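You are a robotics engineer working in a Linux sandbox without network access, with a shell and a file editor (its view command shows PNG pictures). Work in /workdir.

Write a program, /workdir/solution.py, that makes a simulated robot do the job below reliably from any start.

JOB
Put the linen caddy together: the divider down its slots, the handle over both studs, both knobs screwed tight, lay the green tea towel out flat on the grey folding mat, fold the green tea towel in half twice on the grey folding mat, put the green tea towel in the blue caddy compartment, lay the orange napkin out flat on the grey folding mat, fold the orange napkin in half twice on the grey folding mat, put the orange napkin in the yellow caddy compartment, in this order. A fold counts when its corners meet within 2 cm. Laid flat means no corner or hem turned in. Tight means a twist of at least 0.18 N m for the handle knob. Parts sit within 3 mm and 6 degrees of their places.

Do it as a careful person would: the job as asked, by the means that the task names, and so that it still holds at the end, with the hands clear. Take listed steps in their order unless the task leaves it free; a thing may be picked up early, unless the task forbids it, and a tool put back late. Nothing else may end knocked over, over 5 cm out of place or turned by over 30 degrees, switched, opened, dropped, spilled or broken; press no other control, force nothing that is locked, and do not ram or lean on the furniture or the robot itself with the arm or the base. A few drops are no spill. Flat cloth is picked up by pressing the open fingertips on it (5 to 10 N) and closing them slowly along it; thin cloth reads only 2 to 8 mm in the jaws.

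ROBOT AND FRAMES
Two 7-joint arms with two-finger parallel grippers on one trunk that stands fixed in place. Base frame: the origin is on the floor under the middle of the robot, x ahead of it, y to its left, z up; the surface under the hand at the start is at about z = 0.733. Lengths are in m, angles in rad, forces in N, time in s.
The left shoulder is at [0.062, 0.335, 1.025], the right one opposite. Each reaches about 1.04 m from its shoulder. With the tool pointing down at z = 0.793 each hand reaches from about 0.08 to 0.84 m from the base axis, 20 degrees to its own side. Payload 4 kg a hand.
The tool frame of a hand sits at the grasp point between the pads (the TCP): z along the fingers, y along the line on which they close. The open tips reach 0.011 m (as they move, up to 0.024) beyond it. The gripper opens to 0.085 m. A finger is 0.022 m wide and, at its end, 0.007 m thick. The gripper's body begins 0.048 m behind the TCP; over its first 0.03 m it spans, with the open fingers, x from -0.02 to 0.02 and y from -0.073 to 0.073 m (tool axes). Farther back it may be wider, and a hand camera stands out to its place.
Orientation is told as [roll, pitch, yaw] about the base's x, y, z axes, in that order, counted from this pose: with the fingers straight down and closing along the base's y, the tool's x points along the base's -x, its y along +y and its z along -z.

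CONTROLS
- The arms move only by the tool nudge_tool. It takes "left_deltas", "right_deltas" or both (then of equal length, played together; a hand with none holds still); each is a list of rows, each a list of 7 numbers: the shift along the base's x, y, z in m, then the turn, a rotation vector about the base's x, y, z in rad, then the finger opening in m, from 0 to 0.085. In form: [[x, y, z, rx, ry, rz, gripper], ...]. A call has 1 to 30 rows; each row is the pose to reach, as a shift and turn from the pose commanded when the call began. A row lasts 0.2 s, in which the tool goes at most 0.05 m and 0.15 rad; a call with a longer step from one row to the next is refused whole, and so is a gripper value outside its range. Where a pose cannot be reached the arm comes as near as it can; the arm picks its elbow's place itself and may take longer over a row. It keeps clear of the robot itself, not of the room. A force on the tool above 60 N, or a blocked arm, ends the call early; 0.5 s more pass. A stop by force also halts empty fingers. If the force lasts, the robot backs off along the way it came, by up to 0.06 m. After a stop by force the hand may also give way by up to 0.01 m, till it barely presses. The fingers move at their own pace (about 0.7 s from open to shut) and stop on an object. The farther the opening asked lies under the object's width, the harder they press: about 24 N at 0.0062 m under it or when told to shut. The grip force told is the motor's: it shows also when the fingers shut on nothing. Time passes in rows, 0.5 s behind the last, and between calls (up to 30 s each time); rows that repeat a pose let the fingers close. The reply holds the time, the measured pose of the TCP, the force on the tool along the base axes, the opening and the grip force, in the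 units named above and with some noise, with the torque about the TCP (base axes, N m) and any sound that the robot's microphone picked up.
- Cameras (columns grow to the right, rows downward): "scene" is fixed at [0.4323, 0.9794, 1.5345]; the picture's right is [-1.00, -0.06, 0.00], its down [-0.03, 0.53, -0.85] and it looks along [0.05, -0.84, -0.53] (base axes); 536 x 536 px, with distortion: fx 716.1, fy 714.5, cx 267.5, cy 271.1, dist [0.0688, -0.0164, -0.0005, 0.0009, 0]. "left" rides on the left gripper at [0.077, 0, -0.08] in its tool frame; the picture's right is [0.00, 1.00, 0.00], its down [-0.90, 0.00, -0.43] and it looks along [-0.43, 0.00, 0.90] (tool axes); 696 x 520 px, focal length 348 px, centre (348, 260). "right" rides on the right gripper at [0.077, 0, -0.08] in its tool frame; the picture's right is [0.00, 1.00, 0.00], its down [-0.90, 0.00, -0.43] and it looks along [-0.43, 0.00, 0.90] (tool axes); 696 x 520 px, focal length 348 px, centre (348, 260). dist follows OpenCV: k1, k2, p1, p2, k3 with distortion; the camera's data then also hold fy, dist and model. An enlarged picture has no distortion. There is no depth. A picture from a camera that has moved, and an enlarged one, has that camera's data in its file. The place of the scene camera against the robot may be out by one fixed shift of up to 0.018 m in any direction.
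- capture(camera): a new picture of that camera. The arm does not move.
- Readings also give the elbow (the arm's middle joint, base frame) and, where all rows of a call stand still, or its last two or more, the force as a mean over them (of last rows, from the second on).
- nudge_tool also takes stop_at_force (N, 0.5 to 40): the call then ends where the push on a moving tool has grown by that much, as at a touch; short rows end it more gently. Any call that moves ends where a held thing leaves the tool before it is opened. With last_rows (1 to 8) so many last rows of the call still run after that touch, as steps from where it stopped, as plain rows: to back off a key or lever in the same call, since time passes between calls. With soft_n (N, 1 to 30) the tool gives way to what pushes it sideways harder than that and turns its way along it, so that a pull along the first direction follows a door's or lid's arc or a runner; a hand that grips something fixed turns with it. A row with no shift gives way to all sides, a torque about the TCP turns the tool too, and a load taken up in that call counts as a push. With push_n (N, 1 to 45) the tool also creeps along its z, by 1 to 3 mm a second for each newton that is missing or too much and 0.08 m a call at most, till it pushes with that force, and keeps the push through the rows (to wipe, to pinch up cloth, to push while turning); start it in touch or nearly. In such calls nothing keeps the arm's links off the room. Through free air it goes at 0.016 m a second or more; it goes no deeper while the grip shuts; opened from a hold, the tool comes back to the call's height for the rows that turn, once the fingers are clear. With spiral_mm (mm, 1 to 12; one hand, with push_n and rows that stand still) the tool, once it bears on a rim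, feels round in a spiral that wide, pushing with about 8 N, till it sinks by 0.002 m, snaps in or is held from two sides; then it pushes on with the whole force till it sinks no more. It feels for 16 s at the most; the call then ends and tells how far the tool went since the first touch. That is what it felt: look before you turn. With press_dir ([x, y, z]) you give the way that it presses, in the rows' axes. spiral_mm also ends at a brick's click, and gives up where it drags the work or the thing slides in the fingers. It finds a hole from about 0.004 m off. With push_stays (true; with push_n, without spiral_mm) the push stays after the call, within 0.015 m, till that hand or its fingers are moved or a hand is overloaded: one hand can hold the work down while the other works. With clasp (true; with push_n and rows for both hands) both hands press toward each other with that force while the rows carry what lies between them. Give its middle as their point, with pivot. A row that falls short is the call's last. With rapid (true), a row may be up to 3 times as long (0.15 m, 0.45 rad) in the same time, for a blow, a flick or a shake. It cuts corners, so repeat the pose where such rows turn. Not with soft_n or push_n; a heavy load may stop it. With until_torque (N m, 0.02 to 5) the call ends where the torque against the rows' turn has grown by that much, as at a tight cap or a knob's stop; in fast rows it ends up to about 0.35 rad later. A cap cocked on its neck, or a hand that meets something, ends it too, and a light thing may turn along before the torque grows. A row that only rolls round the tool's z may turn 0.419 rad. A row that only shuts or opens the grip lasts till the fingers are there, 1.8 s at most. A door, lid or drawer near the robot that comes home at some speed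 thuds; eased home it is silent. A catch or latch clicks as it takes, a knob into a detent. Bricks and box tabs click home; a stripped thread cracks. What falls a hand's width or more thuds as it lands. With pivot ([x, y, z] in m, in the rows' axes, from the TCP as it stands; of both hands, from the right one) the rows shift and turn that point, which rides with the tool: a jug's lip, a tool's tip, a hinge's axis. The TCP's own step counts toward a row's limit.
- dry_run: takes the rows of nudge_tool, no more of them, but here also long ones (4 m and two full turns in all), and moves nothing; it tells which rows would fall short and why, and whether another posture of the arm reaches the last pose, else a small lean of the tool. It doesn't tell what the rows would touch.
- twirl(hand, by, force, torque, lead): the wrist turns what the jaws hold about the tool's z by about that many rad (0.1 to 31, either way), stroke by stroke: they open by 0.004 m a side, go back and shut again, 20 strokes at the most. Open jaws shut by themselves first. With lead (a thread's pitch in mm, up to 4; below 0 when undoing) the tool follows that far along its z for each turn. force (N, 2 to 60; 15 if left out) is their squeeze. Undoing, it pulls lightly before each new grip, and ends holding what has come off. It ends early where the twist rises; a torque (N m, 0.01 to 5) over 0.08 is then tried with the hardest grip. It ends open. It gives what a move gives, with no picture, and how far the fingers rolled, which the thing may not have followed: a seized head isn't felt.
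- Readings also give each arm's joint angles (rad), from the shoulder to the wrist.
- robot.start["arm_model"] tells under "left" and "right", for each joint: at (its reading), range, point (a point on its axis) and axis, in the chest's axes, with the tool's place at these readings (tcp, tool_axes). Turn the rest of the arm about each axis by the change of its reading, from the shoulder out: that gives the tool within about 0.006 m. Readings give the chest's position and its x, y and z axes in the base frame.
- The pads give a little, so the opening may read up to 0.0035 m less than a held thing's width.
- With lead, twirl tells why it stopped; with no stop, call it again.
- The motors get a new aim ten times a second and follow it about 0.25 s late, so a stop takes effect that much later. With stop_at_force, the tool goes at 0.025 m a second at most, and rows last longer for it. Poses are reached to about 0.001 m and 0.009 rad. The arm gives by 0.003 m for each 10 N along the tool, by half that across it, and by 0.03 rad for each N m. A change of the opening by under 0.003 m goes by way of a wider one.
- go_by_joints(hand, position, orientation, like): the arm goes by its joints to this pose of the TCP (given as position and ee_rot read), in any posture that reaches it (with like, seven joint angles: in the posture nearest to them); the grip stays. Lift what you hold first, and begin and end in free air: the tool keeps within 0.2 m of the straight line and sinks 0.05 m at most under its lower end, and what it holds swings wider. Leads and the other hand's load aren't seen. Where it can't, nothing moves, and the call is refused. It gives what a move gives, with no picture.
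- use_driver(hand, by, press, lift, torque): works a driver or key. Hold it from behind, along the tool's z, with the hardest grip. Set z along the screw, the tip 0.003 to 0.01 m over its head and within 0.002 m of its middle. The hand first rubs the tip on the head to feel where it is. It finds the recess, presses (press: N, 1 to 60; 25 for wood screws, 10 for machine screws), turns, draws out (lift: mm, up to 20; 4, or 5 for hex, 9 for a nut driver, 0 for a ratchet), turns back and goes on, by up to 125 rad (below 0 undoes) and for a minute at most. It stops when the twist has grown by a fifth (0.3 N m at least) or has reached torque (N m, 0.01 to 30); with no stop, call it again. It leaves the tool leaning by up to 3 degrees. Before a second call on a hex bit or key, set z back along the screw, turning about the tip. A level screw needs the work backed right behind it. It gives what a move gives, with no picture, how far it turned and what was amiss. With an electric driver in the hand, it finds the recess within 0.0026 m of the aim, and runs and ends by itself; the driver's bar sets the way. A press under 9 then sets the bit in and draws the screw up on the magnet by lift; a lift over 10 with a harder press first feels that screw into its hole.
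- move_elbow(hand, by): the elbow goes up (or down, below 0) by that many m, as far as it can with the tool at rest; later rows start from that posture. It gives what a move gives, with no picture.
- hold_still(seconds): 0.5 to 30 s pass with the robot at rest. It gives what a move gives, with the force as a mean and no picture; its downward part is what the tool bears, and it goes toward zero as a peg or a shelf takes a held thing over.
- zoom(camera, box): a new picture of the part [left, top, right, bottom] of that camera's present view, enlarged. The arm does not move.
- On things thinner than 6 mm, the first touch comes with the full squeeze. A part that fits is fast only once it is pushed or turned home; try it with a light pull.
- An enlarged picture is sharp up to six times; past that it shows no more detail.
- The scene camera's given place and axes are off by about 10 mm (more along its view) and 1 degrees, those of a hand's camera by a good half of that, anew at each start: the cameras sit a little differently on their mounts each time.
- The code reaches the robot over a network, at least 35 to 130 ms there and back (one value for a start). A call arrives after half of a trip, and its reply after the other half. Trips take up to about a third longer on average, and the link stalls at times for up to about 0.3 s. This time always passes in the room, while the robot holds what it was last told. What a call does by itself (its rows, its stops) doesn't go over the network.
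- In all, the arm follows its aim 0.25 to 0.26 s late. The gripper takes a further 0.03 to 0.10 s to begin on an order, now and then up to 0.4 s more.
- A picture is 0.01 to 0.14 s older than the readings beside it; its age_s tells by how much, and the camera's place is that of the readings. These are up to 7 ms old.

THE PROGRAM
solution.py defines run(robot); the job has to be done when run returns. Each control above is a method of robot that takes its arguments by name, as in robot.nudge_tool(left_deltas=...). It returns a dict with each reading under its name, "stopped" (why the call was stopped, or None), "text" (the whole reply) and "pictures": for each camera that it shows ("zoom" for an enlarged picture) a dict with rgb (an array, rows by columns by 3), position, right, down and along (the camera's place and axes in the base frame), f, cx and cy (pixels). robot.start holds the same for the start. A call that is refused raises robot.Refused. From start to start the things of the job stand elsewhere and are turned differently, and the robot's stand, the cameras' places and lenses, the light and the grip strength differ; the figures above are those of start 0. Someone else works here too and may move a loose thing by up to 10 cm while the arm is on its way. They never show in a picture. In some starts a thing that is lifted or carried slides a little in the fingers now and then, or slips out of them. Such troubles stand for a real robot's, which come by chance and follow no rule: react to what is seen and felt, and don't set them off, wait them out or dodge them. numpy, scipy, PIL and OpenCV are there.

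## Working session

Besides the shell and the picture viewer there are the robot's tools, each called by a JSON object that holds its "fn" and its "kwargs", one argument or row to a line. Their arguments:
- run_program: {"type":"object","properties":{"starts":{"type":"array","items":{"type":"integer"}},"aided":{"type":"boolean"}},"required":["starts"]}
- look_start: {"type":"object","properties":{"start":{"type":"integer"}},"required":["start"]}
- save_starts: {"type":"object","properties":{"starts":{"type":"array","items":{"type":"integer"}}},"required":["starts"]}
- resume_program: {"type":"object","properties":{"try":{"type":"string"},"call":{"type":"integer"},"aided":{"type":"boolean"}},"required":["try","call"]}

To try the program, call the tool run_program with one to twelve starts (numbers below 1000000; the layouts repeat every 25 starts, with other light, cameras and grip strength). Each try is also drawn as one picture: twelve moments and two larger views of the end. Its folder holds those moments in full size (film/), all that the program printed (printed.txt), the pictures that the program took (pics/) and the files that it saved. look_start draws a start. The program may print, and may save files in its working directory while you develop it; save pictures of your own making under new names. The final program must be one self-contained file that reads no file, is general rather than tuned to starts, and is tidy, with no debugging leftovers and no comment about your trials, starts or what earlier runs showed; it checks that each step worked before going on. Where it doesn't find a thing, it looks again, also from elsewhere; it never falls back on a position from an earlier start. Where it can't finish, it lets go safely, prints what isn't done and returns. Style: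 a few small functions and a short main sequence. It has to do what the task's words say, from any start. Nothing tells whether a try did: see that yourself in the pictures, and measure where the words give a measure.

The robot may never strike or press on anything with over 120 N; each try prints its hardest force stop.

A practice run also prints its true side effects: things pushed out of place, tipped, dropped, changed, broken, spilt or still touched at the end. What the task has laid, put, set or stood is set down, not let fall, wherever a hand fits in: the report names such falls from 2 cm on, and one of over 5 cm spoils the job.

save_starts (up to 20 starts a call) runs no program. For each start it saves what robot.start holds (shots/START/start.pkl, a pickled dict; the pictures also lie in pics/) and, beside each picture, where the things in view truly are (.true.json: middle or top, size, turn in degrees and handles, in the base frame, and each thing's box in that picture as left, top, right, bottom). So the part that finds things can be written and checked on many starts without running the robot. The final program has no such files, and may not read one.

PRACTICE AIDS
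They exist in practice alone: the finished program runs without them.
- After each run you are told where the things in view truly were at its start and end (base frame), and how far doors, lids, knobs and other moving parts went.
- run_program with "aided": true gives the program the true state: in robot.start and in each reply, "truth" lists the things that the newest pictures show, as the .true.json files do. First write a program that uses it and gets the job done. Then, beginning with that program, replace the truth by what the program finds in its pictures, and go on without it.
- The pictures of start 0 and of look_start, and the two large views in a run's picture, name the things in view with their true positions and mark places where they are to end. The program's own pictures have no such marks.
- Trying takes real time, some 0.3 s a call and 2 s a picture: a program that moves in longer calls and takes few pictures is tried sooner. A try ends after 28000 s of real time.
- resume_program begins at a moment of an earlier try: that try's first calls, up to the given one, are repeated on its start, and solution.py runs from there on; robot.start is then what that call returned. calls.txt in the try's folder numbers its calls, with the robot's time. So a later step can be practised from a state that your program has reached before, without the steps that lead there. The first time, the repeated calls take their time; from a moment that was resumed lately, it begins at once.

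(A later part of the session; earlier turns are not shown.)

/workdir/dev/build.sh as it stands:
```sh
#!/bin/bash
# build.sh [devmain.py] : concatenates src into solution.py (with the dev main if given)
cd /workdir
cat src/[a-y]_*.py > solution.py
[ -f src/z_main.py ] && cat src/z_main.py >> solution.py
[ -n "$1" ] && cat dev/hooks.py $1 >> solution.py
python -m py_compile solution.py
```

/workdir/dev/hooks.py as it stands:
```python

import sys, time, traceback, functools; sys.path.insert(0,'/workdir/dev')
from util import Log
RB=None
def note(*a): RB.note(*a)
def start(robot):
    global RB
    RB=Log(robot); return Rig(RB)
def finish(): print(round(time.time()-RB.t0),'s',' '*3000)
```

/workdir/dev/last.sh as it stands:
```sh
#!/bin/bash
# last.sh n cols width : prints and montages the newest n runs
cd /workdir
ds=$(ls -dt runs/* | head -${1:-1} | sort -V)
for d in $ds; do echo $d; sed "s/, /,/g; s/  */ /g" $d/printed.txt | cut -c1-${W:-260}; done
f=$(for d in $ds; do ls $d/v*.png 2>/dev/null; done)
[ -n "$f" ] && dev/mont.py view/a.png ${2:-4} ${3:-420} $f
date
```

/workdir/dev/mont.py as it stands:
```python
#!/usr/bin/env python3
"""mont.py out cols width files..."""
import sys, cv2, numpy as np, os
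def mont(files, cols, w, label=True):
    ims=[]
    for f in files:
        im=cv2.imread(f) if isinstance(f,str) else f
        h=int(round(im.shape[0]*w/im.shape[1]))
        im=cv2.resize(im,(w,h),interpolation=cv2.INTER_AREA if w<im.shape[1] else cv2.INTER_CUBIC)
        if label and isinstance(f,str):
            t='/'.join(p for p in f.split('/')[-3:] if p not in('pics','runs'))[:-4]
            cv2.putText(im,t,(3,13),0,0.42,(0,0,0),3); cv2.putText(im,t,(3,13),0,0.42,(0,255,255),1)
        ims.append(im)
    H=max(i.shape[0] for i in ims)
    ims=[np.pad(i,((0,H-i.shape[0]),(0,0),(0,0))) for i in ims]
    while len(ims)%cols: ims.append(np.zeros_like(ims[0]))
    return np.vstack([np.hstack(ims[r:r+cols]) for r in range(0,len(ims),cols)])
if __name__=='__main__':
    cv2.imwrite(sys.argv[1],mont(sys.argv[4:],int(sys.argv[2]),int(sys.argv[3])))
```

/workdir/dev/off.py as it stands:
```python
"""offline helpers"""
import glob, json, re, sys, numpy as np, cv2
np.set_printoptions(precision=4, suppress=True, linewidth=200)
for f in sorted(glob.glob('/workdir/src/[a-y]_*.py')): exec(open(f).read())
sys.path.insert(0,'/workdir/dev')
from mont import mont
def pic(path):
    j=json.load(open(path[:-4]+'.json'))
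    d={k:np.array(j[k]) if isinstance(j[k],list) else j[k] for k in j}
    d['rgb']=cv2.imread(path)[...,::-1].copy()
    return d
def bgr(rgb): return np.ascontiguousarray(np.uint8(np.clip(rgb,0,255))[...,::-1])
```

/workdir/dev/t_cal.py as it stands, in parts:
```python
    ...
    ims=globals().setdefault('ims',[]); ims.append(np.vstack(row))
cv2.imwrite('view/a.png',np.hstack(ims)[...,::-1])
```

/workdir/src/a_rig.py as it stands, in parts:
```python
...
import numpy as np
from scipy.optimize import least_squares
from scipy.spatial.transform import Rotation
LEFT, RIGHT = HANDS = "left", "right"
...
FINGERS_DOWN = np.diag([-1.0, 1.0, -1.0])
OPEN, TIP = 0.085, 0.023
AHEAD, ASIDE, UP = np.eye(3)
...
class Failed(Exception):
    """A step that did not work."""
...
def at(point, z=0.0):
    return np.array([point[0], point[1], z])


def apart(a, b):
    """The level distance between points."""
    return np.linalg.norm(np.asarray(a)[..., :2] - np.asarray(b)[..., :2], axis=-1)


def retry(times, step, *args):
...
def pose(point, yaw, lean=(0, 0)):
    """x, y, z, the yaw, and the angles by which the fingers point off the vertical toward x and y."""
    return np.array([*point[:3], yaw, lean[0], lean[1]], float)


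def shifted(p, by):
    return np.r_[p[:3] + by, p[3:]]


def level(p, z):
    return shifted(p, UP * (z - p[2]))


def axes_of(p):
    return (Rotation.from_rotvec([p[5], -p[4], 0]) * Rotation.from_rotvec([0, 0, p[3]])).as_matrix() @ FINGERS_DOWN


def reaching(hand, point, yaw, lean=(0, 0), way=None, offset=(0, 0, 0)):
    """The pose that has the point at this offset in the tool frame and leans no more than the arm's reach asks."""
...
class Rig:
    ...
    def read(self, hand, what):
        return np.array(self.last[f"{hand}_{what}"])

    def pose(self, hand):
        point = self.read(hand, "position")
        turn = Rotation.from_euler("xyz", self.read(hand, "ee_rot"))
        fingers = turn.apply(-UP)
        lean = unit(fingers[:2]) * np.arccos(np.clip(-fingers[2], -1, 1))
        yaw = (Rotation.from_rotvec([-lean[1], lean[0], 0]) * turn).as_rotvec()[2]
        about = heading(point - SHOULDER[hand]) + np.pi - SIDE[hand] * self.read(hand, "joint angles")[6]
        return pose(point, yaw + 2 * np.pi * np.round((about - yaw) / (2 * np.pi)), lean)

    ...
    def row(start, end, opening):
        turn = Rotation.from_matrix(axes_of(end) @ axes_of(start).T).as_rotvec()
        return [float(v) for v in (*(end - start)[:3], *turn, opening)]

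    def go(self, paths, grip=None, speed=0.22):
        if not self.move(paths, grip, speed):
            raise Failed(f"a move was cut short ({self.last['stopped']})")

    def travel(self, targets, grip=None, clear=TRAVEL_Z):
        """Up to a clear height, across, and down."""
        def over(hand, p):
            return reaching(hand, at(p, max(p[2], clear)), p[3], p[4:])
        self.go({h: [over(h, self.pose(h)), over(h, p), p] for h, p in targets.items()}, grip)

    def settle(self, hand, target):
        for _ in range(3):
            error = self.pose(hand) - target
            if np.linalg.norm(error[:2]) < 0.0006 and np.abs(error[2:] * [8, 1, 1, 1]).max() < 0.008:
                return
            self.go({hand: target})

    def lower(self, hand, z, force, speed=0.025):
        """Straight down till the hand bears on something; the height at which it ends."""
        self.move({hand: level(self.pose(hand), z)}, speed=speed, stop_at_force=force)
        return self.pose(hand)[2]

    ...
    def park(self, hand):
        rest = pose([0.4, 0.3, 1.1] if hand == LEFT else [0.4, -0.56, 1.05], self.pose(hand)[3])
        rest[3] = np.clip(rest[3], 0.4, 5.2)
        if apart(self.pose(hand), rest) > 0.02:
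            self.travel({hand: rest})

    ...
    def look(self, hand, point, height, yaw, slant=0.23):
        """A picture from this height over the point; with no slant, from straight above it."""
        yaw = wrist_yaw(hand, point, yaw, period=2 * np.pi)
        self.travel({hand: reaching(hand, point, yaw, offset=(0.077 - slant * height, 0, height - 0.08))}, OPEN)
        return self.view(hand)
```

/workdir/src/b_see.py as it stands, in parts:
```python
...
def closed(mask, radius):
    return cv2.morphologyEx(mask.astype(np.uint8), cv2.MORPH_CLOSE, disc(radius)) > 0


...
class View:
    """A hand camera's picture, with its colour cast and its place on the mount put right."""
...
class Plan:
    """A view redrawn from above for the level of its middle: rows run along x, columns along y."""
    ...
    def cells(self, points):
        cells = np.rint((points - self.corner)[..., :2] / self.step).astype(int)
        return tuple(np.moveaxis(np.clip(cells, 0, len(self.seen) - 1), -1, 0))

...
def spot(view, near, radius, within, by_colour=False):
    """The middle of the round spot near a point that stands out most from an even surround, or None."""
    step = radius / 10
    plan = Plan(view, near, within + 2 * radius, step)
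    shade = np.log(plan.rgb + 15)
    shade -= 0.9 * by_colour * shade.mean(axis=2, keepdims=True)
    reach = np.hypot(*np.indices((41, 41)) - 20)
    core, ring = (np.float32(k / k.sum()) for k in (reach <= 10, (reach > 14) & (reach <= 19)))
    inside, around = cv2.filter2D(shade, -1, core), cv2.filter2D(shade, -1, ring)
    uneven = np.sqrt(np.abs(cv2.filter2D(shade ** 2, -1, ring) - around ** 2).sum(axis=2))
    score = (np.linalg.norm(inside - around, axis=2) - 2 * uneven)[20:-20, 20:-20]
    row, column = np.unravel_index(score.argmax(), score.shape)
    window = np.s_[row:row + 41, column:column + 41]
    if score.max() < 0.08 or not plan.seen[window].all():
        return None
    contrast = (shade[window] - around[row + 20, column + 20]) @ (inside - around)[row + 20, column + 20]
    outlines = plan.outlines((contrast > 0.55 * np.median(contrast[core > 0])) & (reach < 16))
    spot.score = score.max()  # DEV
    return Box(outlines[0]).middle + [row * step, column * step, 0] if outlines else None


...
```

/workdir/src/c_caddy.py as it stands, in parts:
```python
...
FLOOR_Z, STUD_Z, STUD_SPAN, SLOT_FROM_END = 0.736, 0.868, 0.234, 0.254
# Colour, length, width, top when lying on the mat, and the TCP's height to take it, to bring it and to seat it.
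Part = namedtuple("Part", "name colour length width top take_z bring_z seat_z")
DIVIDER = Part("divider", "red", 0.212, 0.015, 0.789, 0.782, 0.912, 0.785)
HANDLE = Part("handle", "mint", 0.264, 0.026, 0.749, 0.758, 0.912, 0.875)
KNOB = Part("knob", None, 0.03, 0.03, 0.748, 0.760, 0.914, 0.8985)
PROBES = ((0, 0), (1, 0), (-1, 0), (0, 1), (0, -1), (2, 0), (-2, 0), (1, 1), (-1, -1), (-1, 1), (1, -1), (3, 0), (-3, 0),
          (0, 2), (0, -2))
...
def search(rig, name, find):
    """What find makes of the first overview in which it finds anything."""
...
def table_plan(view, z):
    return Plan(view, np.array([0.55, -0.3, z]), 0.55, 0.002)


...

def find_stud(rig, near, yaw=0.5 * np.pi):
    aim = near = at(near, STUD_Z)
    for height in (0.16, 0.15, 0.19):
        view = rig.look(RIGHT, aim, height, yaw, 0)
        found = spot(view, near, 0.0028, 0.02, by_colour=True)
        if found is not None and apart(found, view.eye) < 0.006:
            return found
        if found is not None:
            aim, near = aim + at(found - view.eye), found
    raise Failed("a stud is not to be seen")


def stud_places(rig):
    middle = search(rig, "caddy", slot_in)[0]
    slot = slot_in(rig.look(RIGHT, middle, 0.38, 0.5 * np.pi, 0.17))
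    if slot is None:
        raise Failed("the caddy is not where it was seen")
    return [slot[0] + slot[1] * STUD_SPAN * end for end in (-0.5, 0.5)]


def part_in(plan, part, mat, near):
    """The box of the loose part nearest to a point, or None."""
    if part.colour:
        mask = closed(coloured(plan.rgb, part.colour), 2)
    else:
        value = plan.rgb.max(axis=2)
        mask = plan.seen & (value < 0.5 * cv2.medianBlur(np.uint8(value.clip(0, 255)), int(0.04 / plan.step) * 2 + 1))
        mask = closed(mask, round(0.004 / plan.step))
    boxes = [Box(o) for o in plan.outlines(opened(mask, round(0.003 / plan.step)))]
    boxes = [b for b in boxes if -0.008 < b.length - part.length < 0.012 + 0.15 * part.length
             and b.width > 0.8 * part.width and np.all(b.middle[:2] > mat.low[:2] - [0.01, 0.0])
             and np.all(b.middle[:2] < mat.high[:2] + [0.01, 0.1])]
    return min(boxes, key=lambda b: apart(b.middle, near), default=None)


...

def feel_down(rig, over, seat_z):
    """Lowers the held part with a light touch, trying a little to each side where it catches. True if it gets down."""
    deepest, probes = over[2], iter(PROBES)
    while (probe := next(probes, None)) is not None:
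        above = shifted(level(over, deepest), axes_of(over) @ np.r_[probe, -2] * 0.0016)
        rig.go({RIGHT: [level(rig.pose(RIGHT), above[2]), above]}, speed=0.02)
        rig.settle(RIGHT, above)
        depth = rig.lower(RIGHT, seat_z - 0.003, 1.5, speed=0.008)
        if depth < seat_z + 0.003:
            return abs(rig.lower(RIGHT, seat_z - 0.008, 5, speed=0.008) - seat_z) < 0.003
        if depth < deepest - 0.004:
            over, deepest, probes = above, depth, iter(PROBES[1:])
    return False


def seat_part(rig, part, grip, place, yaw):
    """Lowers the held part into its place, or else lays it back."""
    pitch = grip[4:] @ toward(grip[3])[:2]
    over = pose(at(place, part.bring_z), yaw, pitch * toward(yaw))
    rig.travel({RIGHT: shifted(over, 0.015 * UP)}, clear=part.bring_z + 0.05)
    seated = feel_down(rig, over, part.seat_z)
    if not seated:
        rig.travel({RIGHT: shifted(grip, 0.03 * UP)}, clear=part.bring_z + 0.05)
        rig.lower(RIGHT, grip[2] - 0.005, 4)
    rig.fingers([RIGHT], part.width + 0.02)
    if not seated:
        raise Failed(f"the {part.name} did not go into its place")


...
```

```bash
cd /workdir; dev/last.sh 1 1 696
```

```text
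runs/032_start9
[1 t=0] [ 0.5601 -0.6449 0.9148] [-0.6 1.2 -1.4] [-0.01 0. -0.02] [0.56,-0.646,0.894] 90.0 0 [0.866,0.922] [0.54,-0.645,0.805] -90.0 False
[3 t=62.8] [ 0.5598 -0.6442 0.9045] [ 0.2 0.2 -2.2] [-0.01 0. -0.03] [0.56,-0.645,0.883] 90.0 0 [0.855,0.911] [0.54,-0.645,0.805] -90.0 False
[5 t=64.8] [ 0.5606 -0.6445 0.897 ] [ 0.6 1.1 -1.1] [ 0.04 -0.01 0.01] [0.561,-0.646,0.876] 90.0 0 [0.848,0.904] [0.54,-0.645,0.805] -90.0 False
[7 t=66.7] [ 0.5604 -0.6444 0.8872] [ 0.1 0.2 -0.9] [ 0.02 -0.04 0.02] [0.56,-0.646,0.866] 90.0 0 [0.838,0.894] [0.54,-0.645,0.805] -90.0 False
[9 t=68.4] [ 0.5607 -0.6447 0.8793] [-0.2 -0.1 0.3] [-0.01 0. 0.02] [0.561,-0.646,0.858] 90.0 0 [0.83,0.886] [0.54,-0.645,0.805] -90.0 False
[11 t=70.2] [ 0.5604 -0.6446 0.8719] [ 0.8 -0.3 -1.1] [0.02 0.01 0.01] [0.56,-0.646,0.851] 90.0 0 [0.822,0.879] [0.54,-0.645,0.805] -90.0 False
[13 t=71.9] [ 0.5602 -0.6445 0.8644] [ 0.3 0.5 -0.6] [ 0.01 -0.02 0.02] [0.56,-0.645,0.843] 90.0 0 [0.815,0.871] [0.54,-0.645,0.805] -90.0 False
[15 t=73.9] [ 0.5607 -0.6449 0.8561] [-0.2 0.2 -2.1] [0.01 0. 0.03] [0.561,-0.646,0.835] 90.0 0 [0.807,0.863] [0.54,-0.645,0.805] -90.0 False
[17 t=75.8] [ 0.56 -0.6445 0.8482] [ 0.1 -1. -1.9] [0.01 0.03 0.01] [0.56,-0.646,0.827] 90.0 0 [0.799,0.855] [0.54,-0.645,0.805] -90.0 False
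[19 t=77.8] [ 0.5601 -0.6447 0.8403] [-0.8 0. -1.3] [ 0.01 -0.03 -0.05] [0.56,-0.646,0.819] 90.0 0 [0.791,0.847] [0.54,-0.645,0.805] -90.0 False
[21 t=79.7] [ 0.5606 -0.6446 0.8314] [ 0.8 0.1 -1.7] [-0.01 0.01 -0.03] [0.56,-0.646,0.81] 90.0 0 [0.782,0.838] [0.54,-0.645,0.805] -90.0 False
[23 t=81.4] [ 0.5603 -0.6449 0.8237] [ 0.3 0.2 -1. ] [0.01 0.02 0.09] [0.56,-0.646,0.802] 90.0 0 [0.774,0.831] [0.54,-0.645,0.805] -90.0 False
[25 t=83.2] [ 0.5606 -0.6449 0.8166] [ 0.1 -0.3 -1.2] [ 0. 0.02 -0.01] [0.56,-0.646,0.795] 90.0 0 [0.767,0.824] [0.54,-0.645,0.805] -90.0 False
[27 t=85.1] [ 0.56 -0.6443 0.8073] [ 0.3 0.1 -1.2] [-0.01 0.02 0. ] [0.56,-0.645,0.786] 90.0 0 [0.757,0.814] [0.54,-0.645,0.805] -90.0 False
[29 t=86.8] [ 0.5605 -0.6452 0.8004] [ 0.5 0.7 -1.3] [0. 0. 0.05] [0.561,-0.646,0.779] 90.0 0 [0.75,0.807] [0.54,-0.645,0.805] -90.0 False
[31 t=88.8] [ 0.5601 -0.6446 0.7916] [-0.6 0.1 -0.1] [-0.01 0.02 -0.01] [0.56,-0.646,0.77] 90.0 0 [0.742,0.799] [0.54,-0.645,0.805] -90.0 False
24 s 
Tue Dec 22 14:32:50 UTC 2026
```

```bash
cd /workdir; cat > dev/m_t.py <<'E'
def run(robot):
    rig=start(robot); rig.grip[RIGHT]=0
    def tr(s):
        r=RB.capture(camera='scene'); d=RB.truth['caddy divider']; c=RB.truth['linen caddy']
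        print(s,rig.pose(RIGHT)[:3],rig.read(RIGHT,'contact_force'),rig.read(RIGHT,'moment'),d['centre'],d['tilt'],d['foot_top_z'],c['centre'][:2],c['yaw'],int(bool(rig.last['stopped'])))
    try:
        p=rig.pose(RIGHT)
        for dy in (0.0025,-0.0025):
            rig.go({RIGHT:shifted(level(p,0.905),[0,dy,0])}); rig.lower(RIGHT,0.89,1.5,0.008); tr(dy); rig.go({RIGHT:level(rig.pose(RIGHT),0.905)})
        rig.settle(RIGHT,level(p,0.905)); rig.lower(RIGHT,0.86,4); tr('in')
        for dx in (0.0015,-0.0015):
            rig.settle(RIGHT,shifted(level(p,0.86),[dx,0,0])); rig.lower(RIGHT,0.84,4,0.008); tr(dx); rig.go({RIGHT:level(rig.pose(RIGHT),0.86)})
        rig.settle(RIGHT,level(p,0.86)); rig.lower(RIGHT,0.84,4); tr('rails')
        rig.go({RIGHT:shifted(rig.pose(RIGHT),[0,0.004,0])},speed=0.01); tr('push')
        for z in (0.82,0.81,0.80,0.79,0.78): rig.lower(RIGHT,z,5,0.008); tr(z)
        rig.go({RIGHT:level(rig.pose(RIGHT),0.91)},speed=0.03); tr('up')
        rig.go({RIGHT:shifted(rig.pose(RIGHT),[0,0.004,0])},speed=0.01)
        for z in (0.895,0.89,0.885,0.88): rig.lower(RIGHT,z,8,0.008); tr(z)
    except Exception: traceback.print_exc(file=sys.stdout,limit=-3)
    finish()
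E
dev/build.sh dev/m_t.py
```

```text
(no output)
```

{"fn": "resume_program", "kwargs": {
  "try": "031_start9",
  "call": 42,
  "aided": true
}}

```text
start 9: the program ran to its end; ended at 109 s after 46 calls; force stops 0; side effects: caddy divider is still touched; picture: runs/033_start9/film.png
truly, at the start (base frame, m): caddy divider middle [0.718, -0.275, 0.761], turned 72.0 degrees; caddy handle middle [0.589, -0.363, 0.741], turned -67.0 degrees; handle knob middle [0.374, -0.434, 0.744], turned -52.0 degrees; handle knob middle [0.489, -0.448, 0.744], turned -150.0 degrees; green tea towel middle [0.375, 0.083, 0.747], its own corners [[0.39, 0.169, 0.731], [0.328, 0.125, 0.741], [0.415, -0.046, 0.731], [0.496, 0.02, 0.731]], 27% lying open; grey folding mat top [0.55, -0.285, 0.733], turned -90.0 degrees; blue caddy compartment top [0.428, -0.645, 0.736], turned -90.0 degrees; orange napkin middle [0.705, 0.073, 0.749], its own corners [[0.728, 0.104, 0.731], [0.787, 0.076, 0.76], [0.766, 0.039, 0.745], [0.589, 0.104, 0.731]], 27% lying open; yellow caddy compartment top [0.671, -0.645, 0.736], turned -90.0 degrees; linen caddy middle [0.54, -0.645, 0.805], turned -90.0 degrees; fountain tower middle [0.49, 0.278, 0.797], turned -90.0 degrees; small tier middle [0.375, 0.293, 0.743], turned -90.0 degrees
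truly, at the end (base frame, m): caddy divider middle [0.561, -0.637, 0.859], turned 90.0 degrees; caddy handle middle [0.589, -0.363, 0.741], turned -67.0 degrees; green tea towel middle [0.375, 0.083, 0.747], its own corners [[0.39, 0.169, 0.731], [0.328, 0.125, 0.741], [0.415, -0.046, 0.731], [0.496, 0.02, 0.731]], 27% lying open; grey folding mat top [0.55, -0.285, 0.733], turned -90.0 degrees; blue caddy compartment top [0.43, -0.642, 0.736], turned -90.0 degrees; orange napkin middle [0.705, 0.073, 0.749], its own corners [[0.728, 0.104, 0.731], [0.787, 0.076, 0.76], [0.766, 0.039, 0.745], [0.589, 0.104, 0.731]], 27% lying open; yellow caddy compartment top [0.673, -0.642, 0.736], turned -90.0 degrees; linen caddy middle [0.541, -0.642, 0.805], turned -90.0 degrees; fountain tower middle [0.49, 0.278, 0.797], turned -90.0 degrees; fountain auger middle [0.585, 0.297, 0.819], turned -90.0 degrees; small tier middle [0.375, 0.293, 0.743], turned -90.0 degrees; fountain crown middle [0.35, 0.398, 0.742], turned -90.0 degrees; medium tier middle [0.475, 0.383, 0.743], turned -90.0 degrees; peg stand middle [0.585, 0.297, 0.741], turned -90.0 degrees; auger cap middle [0.58, 0.398, 0.742], turned -90.0 degrees; tier spacer middle [0.34, 0.492, 0.738], turned -90.0 degrees
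```

```bash
cd /workdir; dev/last.sh 1 1 696
```

```text
runs/033_start9
0.0025 [ 0.5607 -0.6426 0.8983] [ 0.7 0.5 -0.3] [ 0.1 -0.02 0. ] [0.561,-0.644,0.877] 0 [0.849,0.905] [0.54,-0.645] -90.0 1
-0.0025 [ 0.5598 -0.6483 0.8992] [ 0.8 -0.5 -0.7] [-0.04 0. 0.01] [0.56,-0.649,0.878] 0 [0.85,0.906] [0.54,-0.645] -90.0 1
in [ 0.5601 -0.645 0.859 ] [ 0.1 -0.9 -2.1] [0. 0.03 0.01] [0.56,-0.646,0.838] 0 [0.81,0.866] [0.54,-0.645] -90.0 0
0.0015 [ 0.5611 -0.6453 0.8447] [-0.2 -0.2 -0.6] [ 0.01 0.03 -0.02] [0.561,-0.646,0.823] 0 [0.795,0.852] [0.54,-0.645] -90.0 1
-0.0015 [ 0.5591 -0.6448 0.8392] [ 2.1 0.7 -1.6] [-0.02 -0.13 0.11] [0.559,-0.646,0.818] 0 [0.79,0.846] [0.54,-0.645] -90.0 0
rails [ 0.5604 -0.6445 0.8387] [-1.5 -0.6 -2. ] [ 0.02 0.04 -0.01] [0.56,-0.645,0.817] 0 [0.789,0.846] [0.54,-0.645] -90.0 0
push [ 0.5611 -0.6422 0.8407] [-2. -1.6 -0.5] [-0.07 0.01 0.05] [0.561,-0.643,0.819] 0 [0.791,0.847] [0.541,-0.644] -90.0 0
0.82 [ 0.5616 -0.6411 0.8202] [-0.6 -0.3 0.7] [ 0.06 0.01 -0.02] [0.562,-0.642,0.799] 0 [0.77,0.827] [0.541,-0.643] -90.0 0
0.81 [ 0.5613 -0.6424 0.8153] [ 1.9 -2.1 0.4] [ 0.01 -0.03 -0.02] [0.561,-0.643,0.794] 3 [0.761,0.827] [0.541,-0.643] -90.0 1
0.8 [ 0.5613 -0.6424 0.8151] [ 0.3 -2.9 0. ] [ 0.12 -0.03 0.06] [0.561,-0.643,0.794] 3 [0.761,0.827] [0.541,-0.643] -90.0 1
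0.79 [ 0.5612 -0.6424 0.8151] [ 1.1 -2.6 0.5] [ 0.06 -0.01 -0.04] [0.561,-0.643,0.794] 3 [0.761,0.827] [0.541,-0.643] -90.0 1
0.78 [ 0.5612 -0.6424 0.8151] [ 1.5 -1.6 0.2] [ 0. -0.03 0. ] [0.561,-0.643,0.794] 3 [0.761,0.827] [0.541,-0.643] -90.0 1
up [ 0.5622 -0.6408 0.9099] [-0.3 -1. -1.7] [-0.01 0.03 0.01] [0.562,-0.642,0.889] 3 [0.856,0.922] [0.541,-0.642] -90.0 0
0.895 [ 0.5617 -0.6364 0.8954] [-0.2 -0.2 -2.4] [0.01 0.01 0.01] [0.562,-0.638,0.874] 3 [0.841,0.907] [0.541,-0.642] -90.0 0
0.89 [ 0.5611 -0.6371 0.8906] [ 1. -0.1 1.5] [ 0.18 -0.04 -0.11] [0.561,-0.638,0.869] 5 [0.832,0.906] [0.541,-0.642] -90.0 0
0.885 [ 0.5618 -0.6367 0.8853] [ 0.1 -0.8 2.4] [ 0.21 -0.05 0.01] [0.562,-0.638,0.864] 8 [0.822,0.906] [0.541,-0.642] -90.0 0
0.88 [ 0.5608 -0.636 0.8801] [-1. -1.3 1.8] [ 0.19 -0.03 -0.02] [0.561,-0.637,0.859] 11 [0.812,0.906] [0.541,-0.642] -90.0 0
38 s 
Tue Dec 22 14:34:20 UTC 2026
```

```bash
cd /workdir; cat >> dev/off.py <<'E'
def cal(d):
    m=re.search(r'cal \[(.*?)\] \[(.*?)\]',open(d+'/log.txt').read())
    return np.array(m.group(1).split(),float)/1000, np.array(m.group(2).split(),float)
def pics(d,hand='right'): return sorted(glob.glob(d+f'/pics/*_{hand}.png'),key=lambda f:int(f.split('/')[-1].split('_')[0]))
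E
cat > /tmp/t.py <<'E'
exec(open('/workdir/dev/off.py').read())
ims=[]
for s in (13,9,18,1):
    d=f'runs/031_start{s}'; mount,gains=cal(d); row=[]
    for f in pics(d):
        p=pic(f)
        if not (1.0<p['position'][2]<1.08 and abs(p['right'][0]+1)<0.02 and p['position'][1]<-0.6): continue
        v=View(p,mount,gains); near=at(v.eye,STUD_Z); spot.score=0
        r=spot(v,near,0.0028,0.02,True)
        pl=Plan(v,near,0.02,0.0002); im=bgr(pl.rgb)
        if r is not None: cv2.drawMarker(im,tuple(int(c) for c in pl.cells(r)[::-1]),(0,0,255),0,8)
        cv2.putText(im,f'{spot.score:.2f}',(2,12),0,0.45,(0,255,255)); row.append(im)
    ims+=row[-2:]
top=mont(ims,8,200); ims=[]
for s in (9,18):
    d=f'runs/031_start{s}'; mount,gains=cal(d)
    v=View(pic(pics(d)[-4]),mount,gains); plan=table_plan(v,KNOB.top)
    value = plan.rgb.max(axis=2)
    ratio=value/ cv2.medianBlur(np.uint8(value.clip(1, 255)), int(0.04 / plan.step) * 2 + 1)
    w=np.s_[130:330,160:360]
    ims+=[bgr(plan.rgb[w]),bgr(np.dstack([ratio<0.5,ratio<0.6,ratio<0.7])[w]*255)]
cv2.imwrite('view/a.png',np.vstack([top,mont(ims,4,400)]))
E
python /tmp/t.py
```

```text
(no output)
```

View /workdir/view/a.png

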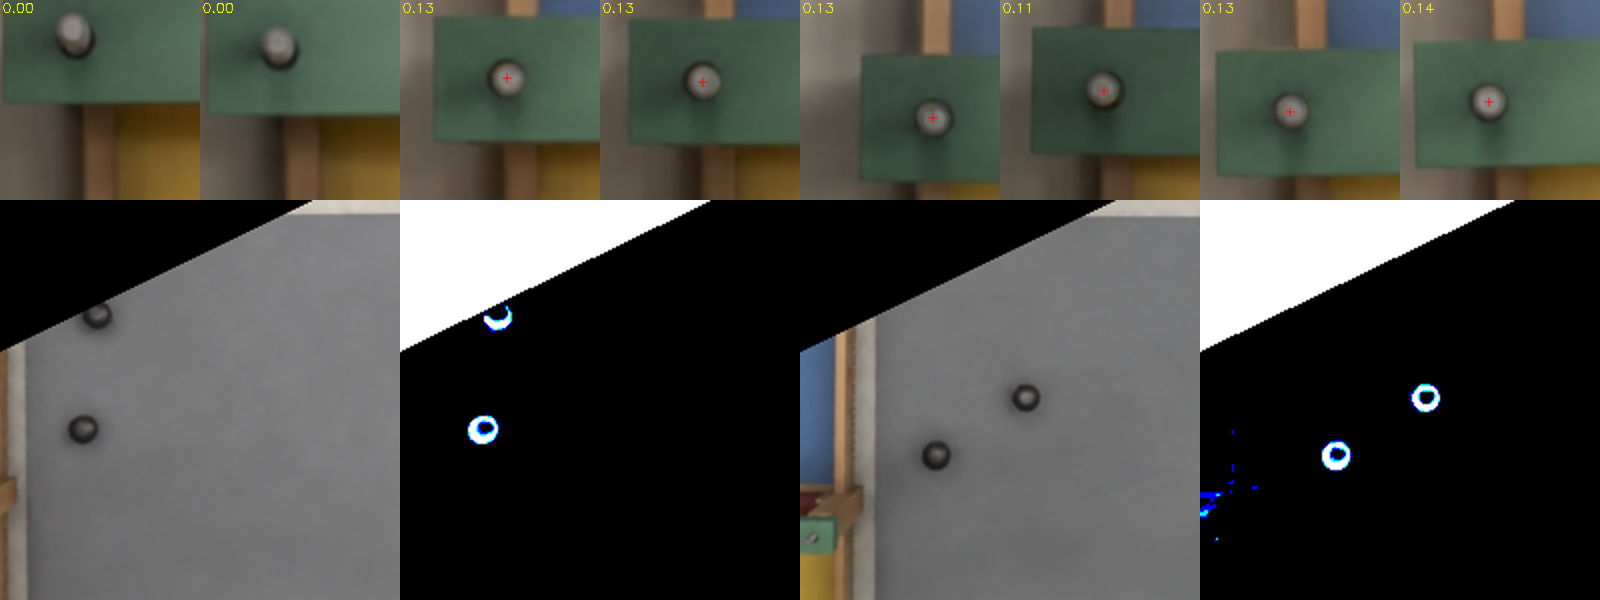

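```bash
cd /workdir; python - <<'E'
p='src/c_caddy.py'; s=open(p).read()
a=s.index('def feel_down('); b=s.index('def seat_part')
s=s[:a]+'''def feel_down(rig, start, z, force):
    """Lowers the held part to a height, trying a little to each side where it catches. True if it gets there."""
    for probe in PROBES:
        above = shifted(level(start, rig.pose(RIGHT)[2]), axes_of(start) @ np.r_[probe, -3] * 0.0014)
        if any(probe):
            rig.go({RIGHT: [level(rig.pose(RIGHT), above[2]), above]}, speed=0.02)
            rig.settle(RIGHT, above)
        if rig.lower(RIGHT, z - 0.003, force, 0.008) < z:
            return True
    return False


'''+s[b:]
s=s.replace('''    seated = feel_down(rig, over, part.seat_z)
''','''    rig.settle(RIGHT, over)
    seated = (feel_down(rig, over, part.enter_z, 1.5) and feel_down(rig, rig.pose(RIGHT), part.seat_z + 0.003, 4.5)
              and abs(rig.lower(RIGHT, part.seat_z - 0.008, 6, 0.008) - part.seat_z) < 0.003)
''')
s=s.replace("take_z bring_z seat_z","take_z enter_z seat_z").replace("to take it, to bring it and to seat it","to take it, once it has entered and when seated")
s=s.replace("0.789, 0.782, 0.912, 0.785","0.789, 0.782, 0.893, 0.785").replace("0.749, 0.758, 0.912, 0.875","0.749, 0.758, 0.9, 0.875").replace("0.748, 0.760, 0.914, 0.8985","0.748, 0.760, 0.903, 0.8985")
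s=s.replace("at(place, part.bring_z)","at(place, 0.914)").replace("clear=part.bring_z + 0.05","clear=0.96")
s=s.replace("spot(view, near, 0.0028, 0.02, by_colour=True)","spot(view, near, 0.0032, 0.02, by_colour=True)")
a=s.index('def find_stud('); b=s.index('def stud_places')
s=s[:a]+'''def find_stud(rig, near):
    near = at(near, STUD_Z)
    for height in (0.16, 0.15, 0.19):
        found = spot(rig.look(RIGHT, near, height, 0.5 * np.pi, 0), near, 0.0032, 0.02, by_colour=True)
        if found is not None and apart(found, near) < 0.005:
            return found
        near = near if found is None else found
    raise Failed("a stud is not to be seen")


'''+s[b:]
s=s.replace('''        mask = plan.seen & (value < 0.5 * cv2.medianBlur(np.uint8(value.clip(0, 255)), int(0.04 / plan.step) * 2 + 1))
        mask = closed(mask, round(0.004 / plan.step))
''','''        mask = plan.seen & (value < 0.55 * cv2.medianBlur(np.uint8(value.clip(0, 255)), int(0.04 / plan.step) * 2 + 1))
        mask = binary_fill_holes(closed(mask, round(0.004 / plan.step)))
''')
open(p,'w').write(s)
p='src/a_rig.py'; s=open(p).read()
s=s.replace("from scipy.optimize","from scipy.ndimage import binary_fill_holes\nfrom scipy.optimize")
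s=s.replace("OPEN, TIP =","CAMERA_PLACE, CAMERA_AXES = np.array([0.077, 0, -0.08]), np.array([[0, 1, 0], [-0.9, 0, -0.43], [-0.43, 0, 0.9]])\nOPEN, TIP =")
s=s.replace('''        self.travel({hand: reaching(hand, point, yaw, offset=(0.077 - slant * height, 0, height - 0.08))}, OPEN)''','''        offset = CAMERA_PLACE + self.mount[hand][:3] @ CAMERA_AXES + [-slant * height, 0, height]
        self.travel({hand: reaching(hand, point, yaw, offset=offset)}, OPEN)''')
open(p,'w').write(s)
p='src/b_see.py'; s=open(p).read()
s=s.replace("score.max() < 0.08","score.max() < 0.05")
open(p,'w').write(s)
E
cat > dev/m_asm.py <<'E'
def inhand(rig,part):
    RB.capture(camera='right'); p=rig.pose(RIGHT)
    t=min((t for n,t in RB.truth.items() if (part.name in n and ('knob' in n)==(part is KNOB))),key=lambda t:np.linalg.norm(t['centre']-p[:3]))
    dy=0 if part is KNOB else ((t['yaw']-np.degrees(p[3])+90)%180-90).round(1)
    return f"{((t['centre']-p[:3])@axes_of(p)*1000).round(0)} tilt {t['tilt']} yaw {dy}"
_seat,_feel=seat_part,feel_down
def seat_part(rig,part,*a):
    global PART; PART=part
    print(part.name,'taken',inhand(rig,part),end=' '); 
    try: return _seat(rig,part,*a)
    finally: print()
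def feel_down(rig,start,z,force):
    if force<2: print('-> over',inhand(rig,PART),end=' ')
    n=[0]; lo=rig.lower
    def lower(*a): n[0]+=1; return lo(*a)
    rig.lower=lower
    try: r=_feel(rig,start,z,force)
    finally: del rig.lower
    print('probes',n[0],r,((rig.pose(RIGHT)-start)[:3]@axes_of(start)*1000)[:2].round(1),end=' ')
    return r
def run(robot):
    rig=start(robot)
    try:
        rig.park(LEFT)
        mat=search(rig,'mat',mat_in); rig.gains[RIGHT]=125/mat.grey
        retry(3,calibrate,rig,mat,RIGHT); note('cal',rig.mount[RIGHT]*1000,rig.gains[RIGHT])
        for part in (DIVIDER,HANDLE):
            retry(3,fit_bar,rig,mat,part)
        for end in (0,1):
            retry(3,fit_knob,rig,mat,end); note('knob',rig.pose(RIGHT))
        rig.park(RIGHT)
    except Exception: traceback.print_exc(file=sys.stdout,limit=-1)
    finish()
E
dev/build.sh dev/m_asm.py
```

```text
(no output)
```

{"fn": "run_program", "kwargs": {
  "starts": [13,18,9,1],
  "aided": true
}}

```text
start 13: the program ran to its end; ended at 359 s after 252 calls; force stops 0; side effects: none; picture: runs/034_start13/film.png
truly, at the start (base frame, m): caddy divider middle [0.807, -0.251, 0.761], turned 108.0 degrees; caddy handle middle [0.673, -0.198, 0.741], turned -82.0 degrees; handle knob middle [0.495, -0.312, 0.744], turned 7.0 degrees; handle knob middle [0.539, -0.108, 0.744], turned -45.0 degrees; green tea towel middle [0.46, 0.109, 0.749], its own corners [[0.414, 0.198, 0.731], [0.39, 0.12, 0.735], [0.566, 0.042, 0.734], [0.525, 0.144, 0.746]], 26% lying open; grey folding mat top [0.6, -0.185, 0.733], turned -90.0 degrees; blue caddy compartment top [0.479, -0.545, 0.736], turned -90.0 degrees; orange napkin middle [0.727, 0.17, 0.747], its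 own corners [[0.776, 0.181, 0.731], [0.76, 0.088, 0.766], [0.756, 0.096, 0.74], [0.664, 0.256, 0.731]], 25% lying open; yellow caddy compartment top [0.722, -0.545, 0.736], turned -90.0 degrees; fountain tower middle [0.54, 0.378, 0.797], turned -90.0 degrees; fountain auger middle [0.635, 0.398, 0.819], turned -90.0 degrees; linen caddy middle [0.59, -0.545, 0.805], turned -90.0 degrees; small tier middle [0.425, 0.393, 0.743], turned -90.0 degrees; peg stand middle [0.635, 0.398, 0.741], turned -90.0 degrees
truly, at the end (base frame, m): caddy divider middle [0.611, -0.544, 0.764], turned 90.0 degrees; caddy handle middle [0.611, -0.545, 0.858], turned -90.0 degrees; handle knob middle [0.611, -0.427, 0.883], turned 70.0 degrees; handle knob middle [0.611, -0.661, 0.883], turned 15.0 degrees; green tea towel middle [0.46, 0.109, 0.749], its own corners [[0.414, 0.198, 0.731], [0.39, 0.12, 0.735], [0.566, 0.042, 0.734], [0.525, 0.144, 0.746]], 26% lying open; grey folding mat top [0.6, -0.185, 0.733], turned -90.0 degrees; blue caddy compartment top [0.479, -0.544, 0.736], turned -90.0 degrees; orange napkin middle [0.727, 0.17, 0.747], its own corners [[0.776, 0.181, 0.731], [0.76, 0.088, 0.766], [0.756, 0.096, 0.74], [0.664, 0.256, 0.731]], 25% lying open; yellow caddy compartment top [0.722, -0.544, 0.736], turned -90.0 degrees; fountain tower middle [0.54, 0.378, 0.797], turned -90.0 degrees; linen caddy middle [0.591, -0.544, 0.805], turned -90.0 degrees; small tier middle [0.425, 0.393, 0.743], turned -90.0 degrees; fountain auger middle [0.635, 0.398, 0.819], turned -90.0 degrees; fountain crown middle [0.4, 0.498, 0.742], turned -90.0 degrees; medium tier middle [0.525, 0.483, 0.743], turned -90.0 degrees; peg stand middle [0.635, 0.398, 0.741], turned -90.0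 degrees

start 18: the program ran to its end; ended at 258 s after 164 calls; force stops 0; side effects: none; picture: runs/034_start18/film.png
truly, at the start (base frame, m): caddy divider middle [0.667, -0.311, 0.761], turned 86.0 degrees; caddy handle middle [0.563, -0.224, 0.741], turned -112.0 degrees; handle knob middle [0.515, -0.396, 0.744], turned 141.0 degrees; handle knob middle [0.457, -0.306, 0.744], turned 106.0 degrees; green tea towel middle [0.394, 0.093, 0.746], its own corners [[0.374, 0.182, 0.731], [0.339, 0.116, 0.732], [0.481, 0.004, 0.731], [0.53, 0.047, 0.731]], 29% lying open; grey folding mat top [0.55, -0.235, 0.733], turned -90.0 degrees; blue caddy compartment top [0.428, -0.595, 0.736], turned -90.0 degrees; orange napkin middle [0.637, 0.137, 0.749], its own corners [[0.676, 0.165, 0.73], [0.726, 0.102, 0.731], [0.64, 0.072, 0.731], [0.557, 0.252, 0.731]], 31% lying open; yellow caddy compartment top [0.671, -0.595, 0.736], turned -90.0 degrees; linen caddy middle [0.54, -0.595, 0.805], turned -90.0 degrees; fountain tower middle [0.49, 0.328, 0.797], turned -90.0 degrees; small tier middle [0.375, 0.343, 0.743], turned -90.0 degrees; fountain auger middle [0.585, 0.347, 0.819], turned -90.0 degrees
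truly, at the end (base frame, m): caddy divider middle [0.561, -0.594, 0.764], turned 90.0 degrees; caddy handle middle [0.561, -0.595, 0.858], turned -90.0 degrees; handle knob middle [0.561, -0.478, 0.883], turned 41.0 degrees; handle knob middle [0.561, -0.712, 0.883], turned 165.0 degrees; green tea towel middle [0.394, 0.093, 0.746], its own corners [[0.374, 0.182, 0.731], [0.339, 0.116, 0.732], [0.481, 0.004, 0.731], [0.53, 0.047, 0.731]], 29% lying open; grey folding mat top [0.55, -0.235, 0.733], turned -90.0 degrees; blue caddy compartment top [0.429, -0.595, 0.736], turned -90.0 degrees; orange napkin middle [0.637, 0.137, 0.749], its own corners [[0.676, 0.165, 0.73], [0.726, 0.102, 0.731], [0.64, 0.072, 0.731], [0.557, 0.252, 0.731]], 31% lying open; yellow caddy compartment top [0.672, -0.595, 0.736], turned -90.0 degrees; fountain tower middle [0.49, 0.328, 0.797], turned -90.0 degrees; linen caddy middle [0.541, -0.595, 0.805], turned -90.0 degrees; fountain auger middle [0.585, 0.347, 0.819], turned -90.0 degrees; small tier middle [0.375, 0.343, 0.743], turned -90.0 degrees; peg stand middle [0.585, 0.347, 0.741], turned -90.0 degrees

start 9: the program ran to its end; ended at 400 s after 274 calls; force stops 0; side effects: none; picture: runs/034_start9/film.png
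truly, at the start (base frame, m): caddy divider middle [0.718, -0.275, 0.761], turned 72.0 degrees; caddy handle middle [0.589, -0.363, 0.741], turned -67.0 degrees; handle knob middle [0.374, -0.434, 0.744], turned -52.0 degrees; handle knob middle [0.489, -0.448, 0.744], turned -150.0 degrees; green tea towel middle [0.375, 0.083, 0.747], its own corners [[0.39, 0.169, 0.731], [0.328, 0.125, 0.741], [0.415, -0.046, 0.731], [0.496, 0.02, 0.731]], 27% lying open; grey folding mat top [0.55, -0.285, 0.733], turned -90.0 degrees; blue caddy compartment top [0.428, -0.645, 0.736], turned -90.0 degrees; orange napkin middle [0.705, 0.073, 0.749], its own corners [[0.728, 0.104, 0.731], [0.787, 0.076, 0.76], [0.766, 0.039, 0.745], [0.589, 0.104, 0.731]], 27% lying open; yellow caddy compartment top [0.671, -0.645, 0.736], turned -90.0 degrees; linen caddy middle [0.54, -0.645, 0.805], turned -90.0 degrees; fountain tower middle [0.49, 0.278, 0.797], turned -90.0 degrees; small tier middle [0.375, 0.293, 0.743], turned -90.0 degrees
truly, at the end (base frame, m): caddy divider middle [0.561, -0.646, 0.764], turned 90.0 degrees; caddy handle middle [0.559, -0.645, 0.858], turned -90.0 degrees; handle knob middle [0.56, -0.529, 0.883], turned 9.0 degrees; handle knob middle [0.561, -0.762, 0.883], turned -74.0 degrees; green tea towel middle [0.375, 0.083, 0.747], its own corners [[0.39, 0.169, 0.731], [0.328, 0.125, 0.741], [0.415, -0.046, 0.731], [0.496, 0.02, 0.731]], 27% lying open; grey folding mat top [0.55, -0.285, 0.733], turned -90.0 degrees; blue caddy compartment top [0.429, -0.646, 0.736], turned -90.0 degrees; orange napkin middle [0.705, 0.073, 0.749], its own corners [[0.728, 0.104, 0.731], [0.787, 0.076, 0.76], [0.766, 0.039, 0.745], [0.589, 0.104, 0.731]],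 27% lying open; yellow caddy compartment top [0.672, -0.645, 0.736], turned -90.0 degrees; fountain tower middle [0.49, 0.278, 0.797], turned -90.0 degrees; linen caddy middle [0.54, -0.645, 0.805], turned -90.0 degrees; fountain auger middle [0.585, 0.297, 0.819], turned -90.0 degrees; small tier middle [0.375, 0.293, 0.743], turned -90.0 degrees; fountain crown middle [0.35, 0.398, 0.742], turned -90.0 degrees; medium tier middle [0.475, 0.383, 0.743], turned -90.0 degrees; peg stand middle [0.585, 0.297, 0.741], turned -90.0 degrees

start 1: the program ran to its end; ended at 244 s after 160 calls; force stops 0; side effects: none; picture: runs/034_start1/film.png
truly, at the start (base frame, m): caddy divider middle [0.493, -0.099, 0.761], turned -91.0 degrees; caddy handle middle [0.757, -0.306, 0.741], turned -20.0 degrees; handle knob middle [0.566, -0.368, 0.744], turned -116.0 degrees; handle knob middle [0.688, -0.186, 0.744], turned 131.0 degrees; green tea towel middle [0.49, 0.169, 0.748], its own corners [[0.483, 0.249, 0.731], [0.438, 0.199, 0.742], [0.561, 0.04, 0.734], [0.613, 0.137, 0.731]], 28% lying open; grey folding mat top [0.65, -0.185, 0.733], turned -90.0 degrees; blue caddy compartment top [0.528, -0.545, 0.736], turned -90.0 degrees; orange napkin middle [0.811, 0.151, 0.746], its own corners [[0.842, 0.183, 0.731], [0.9, 0.12, 0.731], [0.824, 0.076, 0.731], [0.718, 0.268, 0.731]], 35% lying open; yellow caddy compartment top [0.771, -0.545, 0.736], turned -90.0 degrees; fountain tower middle [0.59, 0.378, 0.797], turned -90.0 degrees; linen caddy middle [0.64, -0.545, 0.805], turned -90.0 degrees; small tier middle [0.475, 0.393, 0.743], turned -90.0 degrees
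truly, at the end (base frame, m): caddy divider middle [0.66, -0.546, 0.764], turned -90.0 degrees; caddy handle middle [0.66, -0.547, 0.858], turned -90.0 degrees; handle knob middle [0.659, -0.429, 0.883], turned -53.0 degrees; handle knob middle [0.66, -0.663, 0.883], turned -166.0 degrees; green tea towel middle [0.49, 0.169, 0.748], its own corners [[0.483, 0.249, 0.731], [0.438, 0.199, 0.742], [0.561, 0.04, 0.734], [0.613, 0.137, 0.731]], 28% lying open; grey folding mat top [0.65, -0.185, 0.733], turned -90.0 degrees; blue caddy compartment top [0.528, -0.546, 0.736], turned -90.0 degrees; orange napkin middle [0.811, 0.151, 0.746], its own corners [[0.842, 0.183, 0.731], [0.9, 0.12, 0.731], [0.824, 0.076, 0.731], [0.718, 0.268, 0.731]], 35% lying open; fountain tower middle [0.59, 0.378, 0.797], turned -90.0 degrees; small tier middle [0.475, 0.393, 0.743], turned -90.0 degrees; linen caddy middle [0.639, -0.546, 0.805], turned -90.0 degrees; fountain crown middle [0.45, 0.498, 0.742], turned -90.0 degrees; fountain auger middle [0.685, 0.397, 0.819], turned -90.0 degrees; medium tier middle [0.575, 0.483, 0.743], turned -90.0 degrees
```

```bash
cd /workdir; dev/last.sh 4
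```

```text
runs/034_start1
[16 t=25.3] cal [ 4.3196 -0.9897 4.4766 -2.3212 -3.5121 2.0502] [1.1031 1.0997 1.1149]
divider taken [-1. 0. 21.] tilt 0 yaw -0.3 -> over [-1. 0. 22.] tilt 0 yaw 0.2 probes 1 True [-0.6 -0.3] probes 1 True [0.1 1.1] 
handle taken [-1. 0. 18.] tilt 0 yaw -0.1 -> over [-2. 0. 18.] tilt 0 yaw -0.1 probes 1 True [-0.7 0.4] probes 1 True [-0.1 0.2] 
knob taken [ 0. -0. 15.] tilt 1 yaw 0 -> over [ 0. -0. 13.] tilt 0 yaw 0 probes 1 True [-0.4 0.3] probes 1 True [-0.5 -0.9] 
[103 t=173.9] knob [ 0.6603 -0.6624 0.8981 2.596 0. 0. ]
knob taken [ 0. 0. 15.] tilt 1 yaw 0 -> over [ 0. 0. 16.] tilt 1 yaw 0 probes 10 True [-1.5 0.8] probes 1 True [0. 0.] 
[159 t=241.7] knob [ 0.6607 -0.4287 0.8981 2.595 -0.0032 0.0043]
133 s 
runs/034_start9
[15 t=18.3] cal [-1.2233 1.4591 -9.9952 7.1585 1.4294 -1.7375] [1.1381 1.166 1.1955]
divider taken [-0. 0. 20.] tilt 0 yaw 0.0 -> over [-1. -0. 20.] tilt 0 yaw -0.1 probes 1 True [-0.5 -0.1] probes 1 True [0.3 0.7] 
handle taken [-0. -0. 18.] tilt 0 yaw 0.2 -> over [-1. 0. 18.] tilt 0 yaw 0.2 probes 1 True [1.3 1. ] probes 1 True [-0.1 -0.8] 
knob taken [ 0. -0. 15.] tilt 0 yaw 0 -> over [ 0. -0. 15.] tilt 0 yaw 0 probes 15 False [ 1.7 -2.2] 
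Trying again: the knob did not go into its place.
knob taken [ 1. -0. 16.] tilt 1 yaw 0 -> over [ 0. -0. 16.] tilt 1 yaw 0 probes 1 True [ 0.6 -0.7] probes 1 True [-0.1 0.3] 
[178 t=264.4] knob [ 0.5588 -0.7619 0.8987 2.597 -0.0013 0.0055]
knob taken [ 1. 0. 15.] tilt 1 yaw 0 -> over [ 0. 0. 16.] tilt 1 yaw 0 probes 15 False [ 0.3 -2.7] 
Trying again: the knob did not go into its place.
knob taken [-0. -1. 16.] tilt 0 yaw 0 -> over [-0. -1. 16.] tilt 0 yaw 0 probes 1 True [0.4 0.7] probes 1 True [ 0.5 -0.2] 
[273 t=397.7] knob [ 0.5599 -0.5273 0.8981 2.599 -0.0017 0.001 ]
227 s 
runs/034_start13
[16 t=24.8] cal [-7.207 5.756 0.7256 2.0522 2.1183 1.351 ] [0.9647 0.9452 0.9489]
divider taken [-1. 0. 22.] tilt 5 yaw -0.7 -> over [-1. 0. 21.] tilt 0 yaw 0.2 probes 2 True [1.1 0.3] probes 1 True [ 1.8 -0.2] 
handle taken [-2. 0. 17.] tilt 0 yaw -0.3 -> over [-2. -0. 17.] tilt 0 yaw 0.2 probes 5 True [-0.1 -1.4] probes 1 True [-0.6 0.6] 
knob taken [ 2. 0. 16.] tilt 0 yaw 0 -> over [ 1. 0. 16.] tilt 0 yaw 0 probes 3 True [-1.2 0.3] probes 1 True [-0.9 0.2] 
[131 t=204.0] knob [ 0.6121 -0.6607 0.898 2.606 -0.0007 0.0027]
knob taken [ 1. -0. 15.] tilt 0 yaw 0 -> over [ 0. -0. 15.] tilt 1 yaw 0 probes 15 False [ 0.4 -1.5] 
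Trying again: the knob did not go into its place.
knob taken [ 1. 0. 16.] tilt 1 yaw 0 -> over [ 1. 0. 16.] tilt 1 yaw 0 probes 3 True [-2.5 0.4] probes 1 True [0. 0.] 
[251 t=356.4] knob [ 0.6118 -0.4283 0.8978 2.595 0.0035 0.0038]
200 s 
runs/034_start18
[15 t=18.8] cal [ 2.5743 -5.7511 -3.4107 10.9931 0.6375 4.1141] [0.9207 0.9592 1.0192]
divider taken [-2. 0. 22.] tilt 1 yaw 0.0 -> over [-2. -0. 21.] tilt 0 yaw 0.2 probes 2 True [ 2. -0.6] probes 1 True [1.1 0.1] 
handle taken [-0. 0. 17.] tilt 0 yaw -0.7 -> over [-1. -0. 17.] tilt 0 yaw 0.1 probes 5 True [ 0.4 -0.9] probes 1 True [-0.6 0.4] 
knob taken [ 1. -0. 15.] tilt 1 yaw 0 -> over [ 1. 1. 15.] tilt 1 yaw 0 probes 7 True [-2.4 0.4] probes 1 True [-0.3 -0.1] 
[137 t=214.1] knob [ 0.5625 -0.7117 0.8984 2.602 0.0043 0.0033]
knob taken [-1. 0. 14.] tilt 1 yaw 0 -> over [-1. 0. 15.] tilt 0 yaw 0 probes 1 True [0.7 1.2] probes 1 True [-0.4 -0.3] 
[163 t=256.0] knob [ 0.5623 -0.4773 0.8984 2.599 0. 0. ]
143 s 
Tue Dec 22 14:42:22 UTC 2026
```

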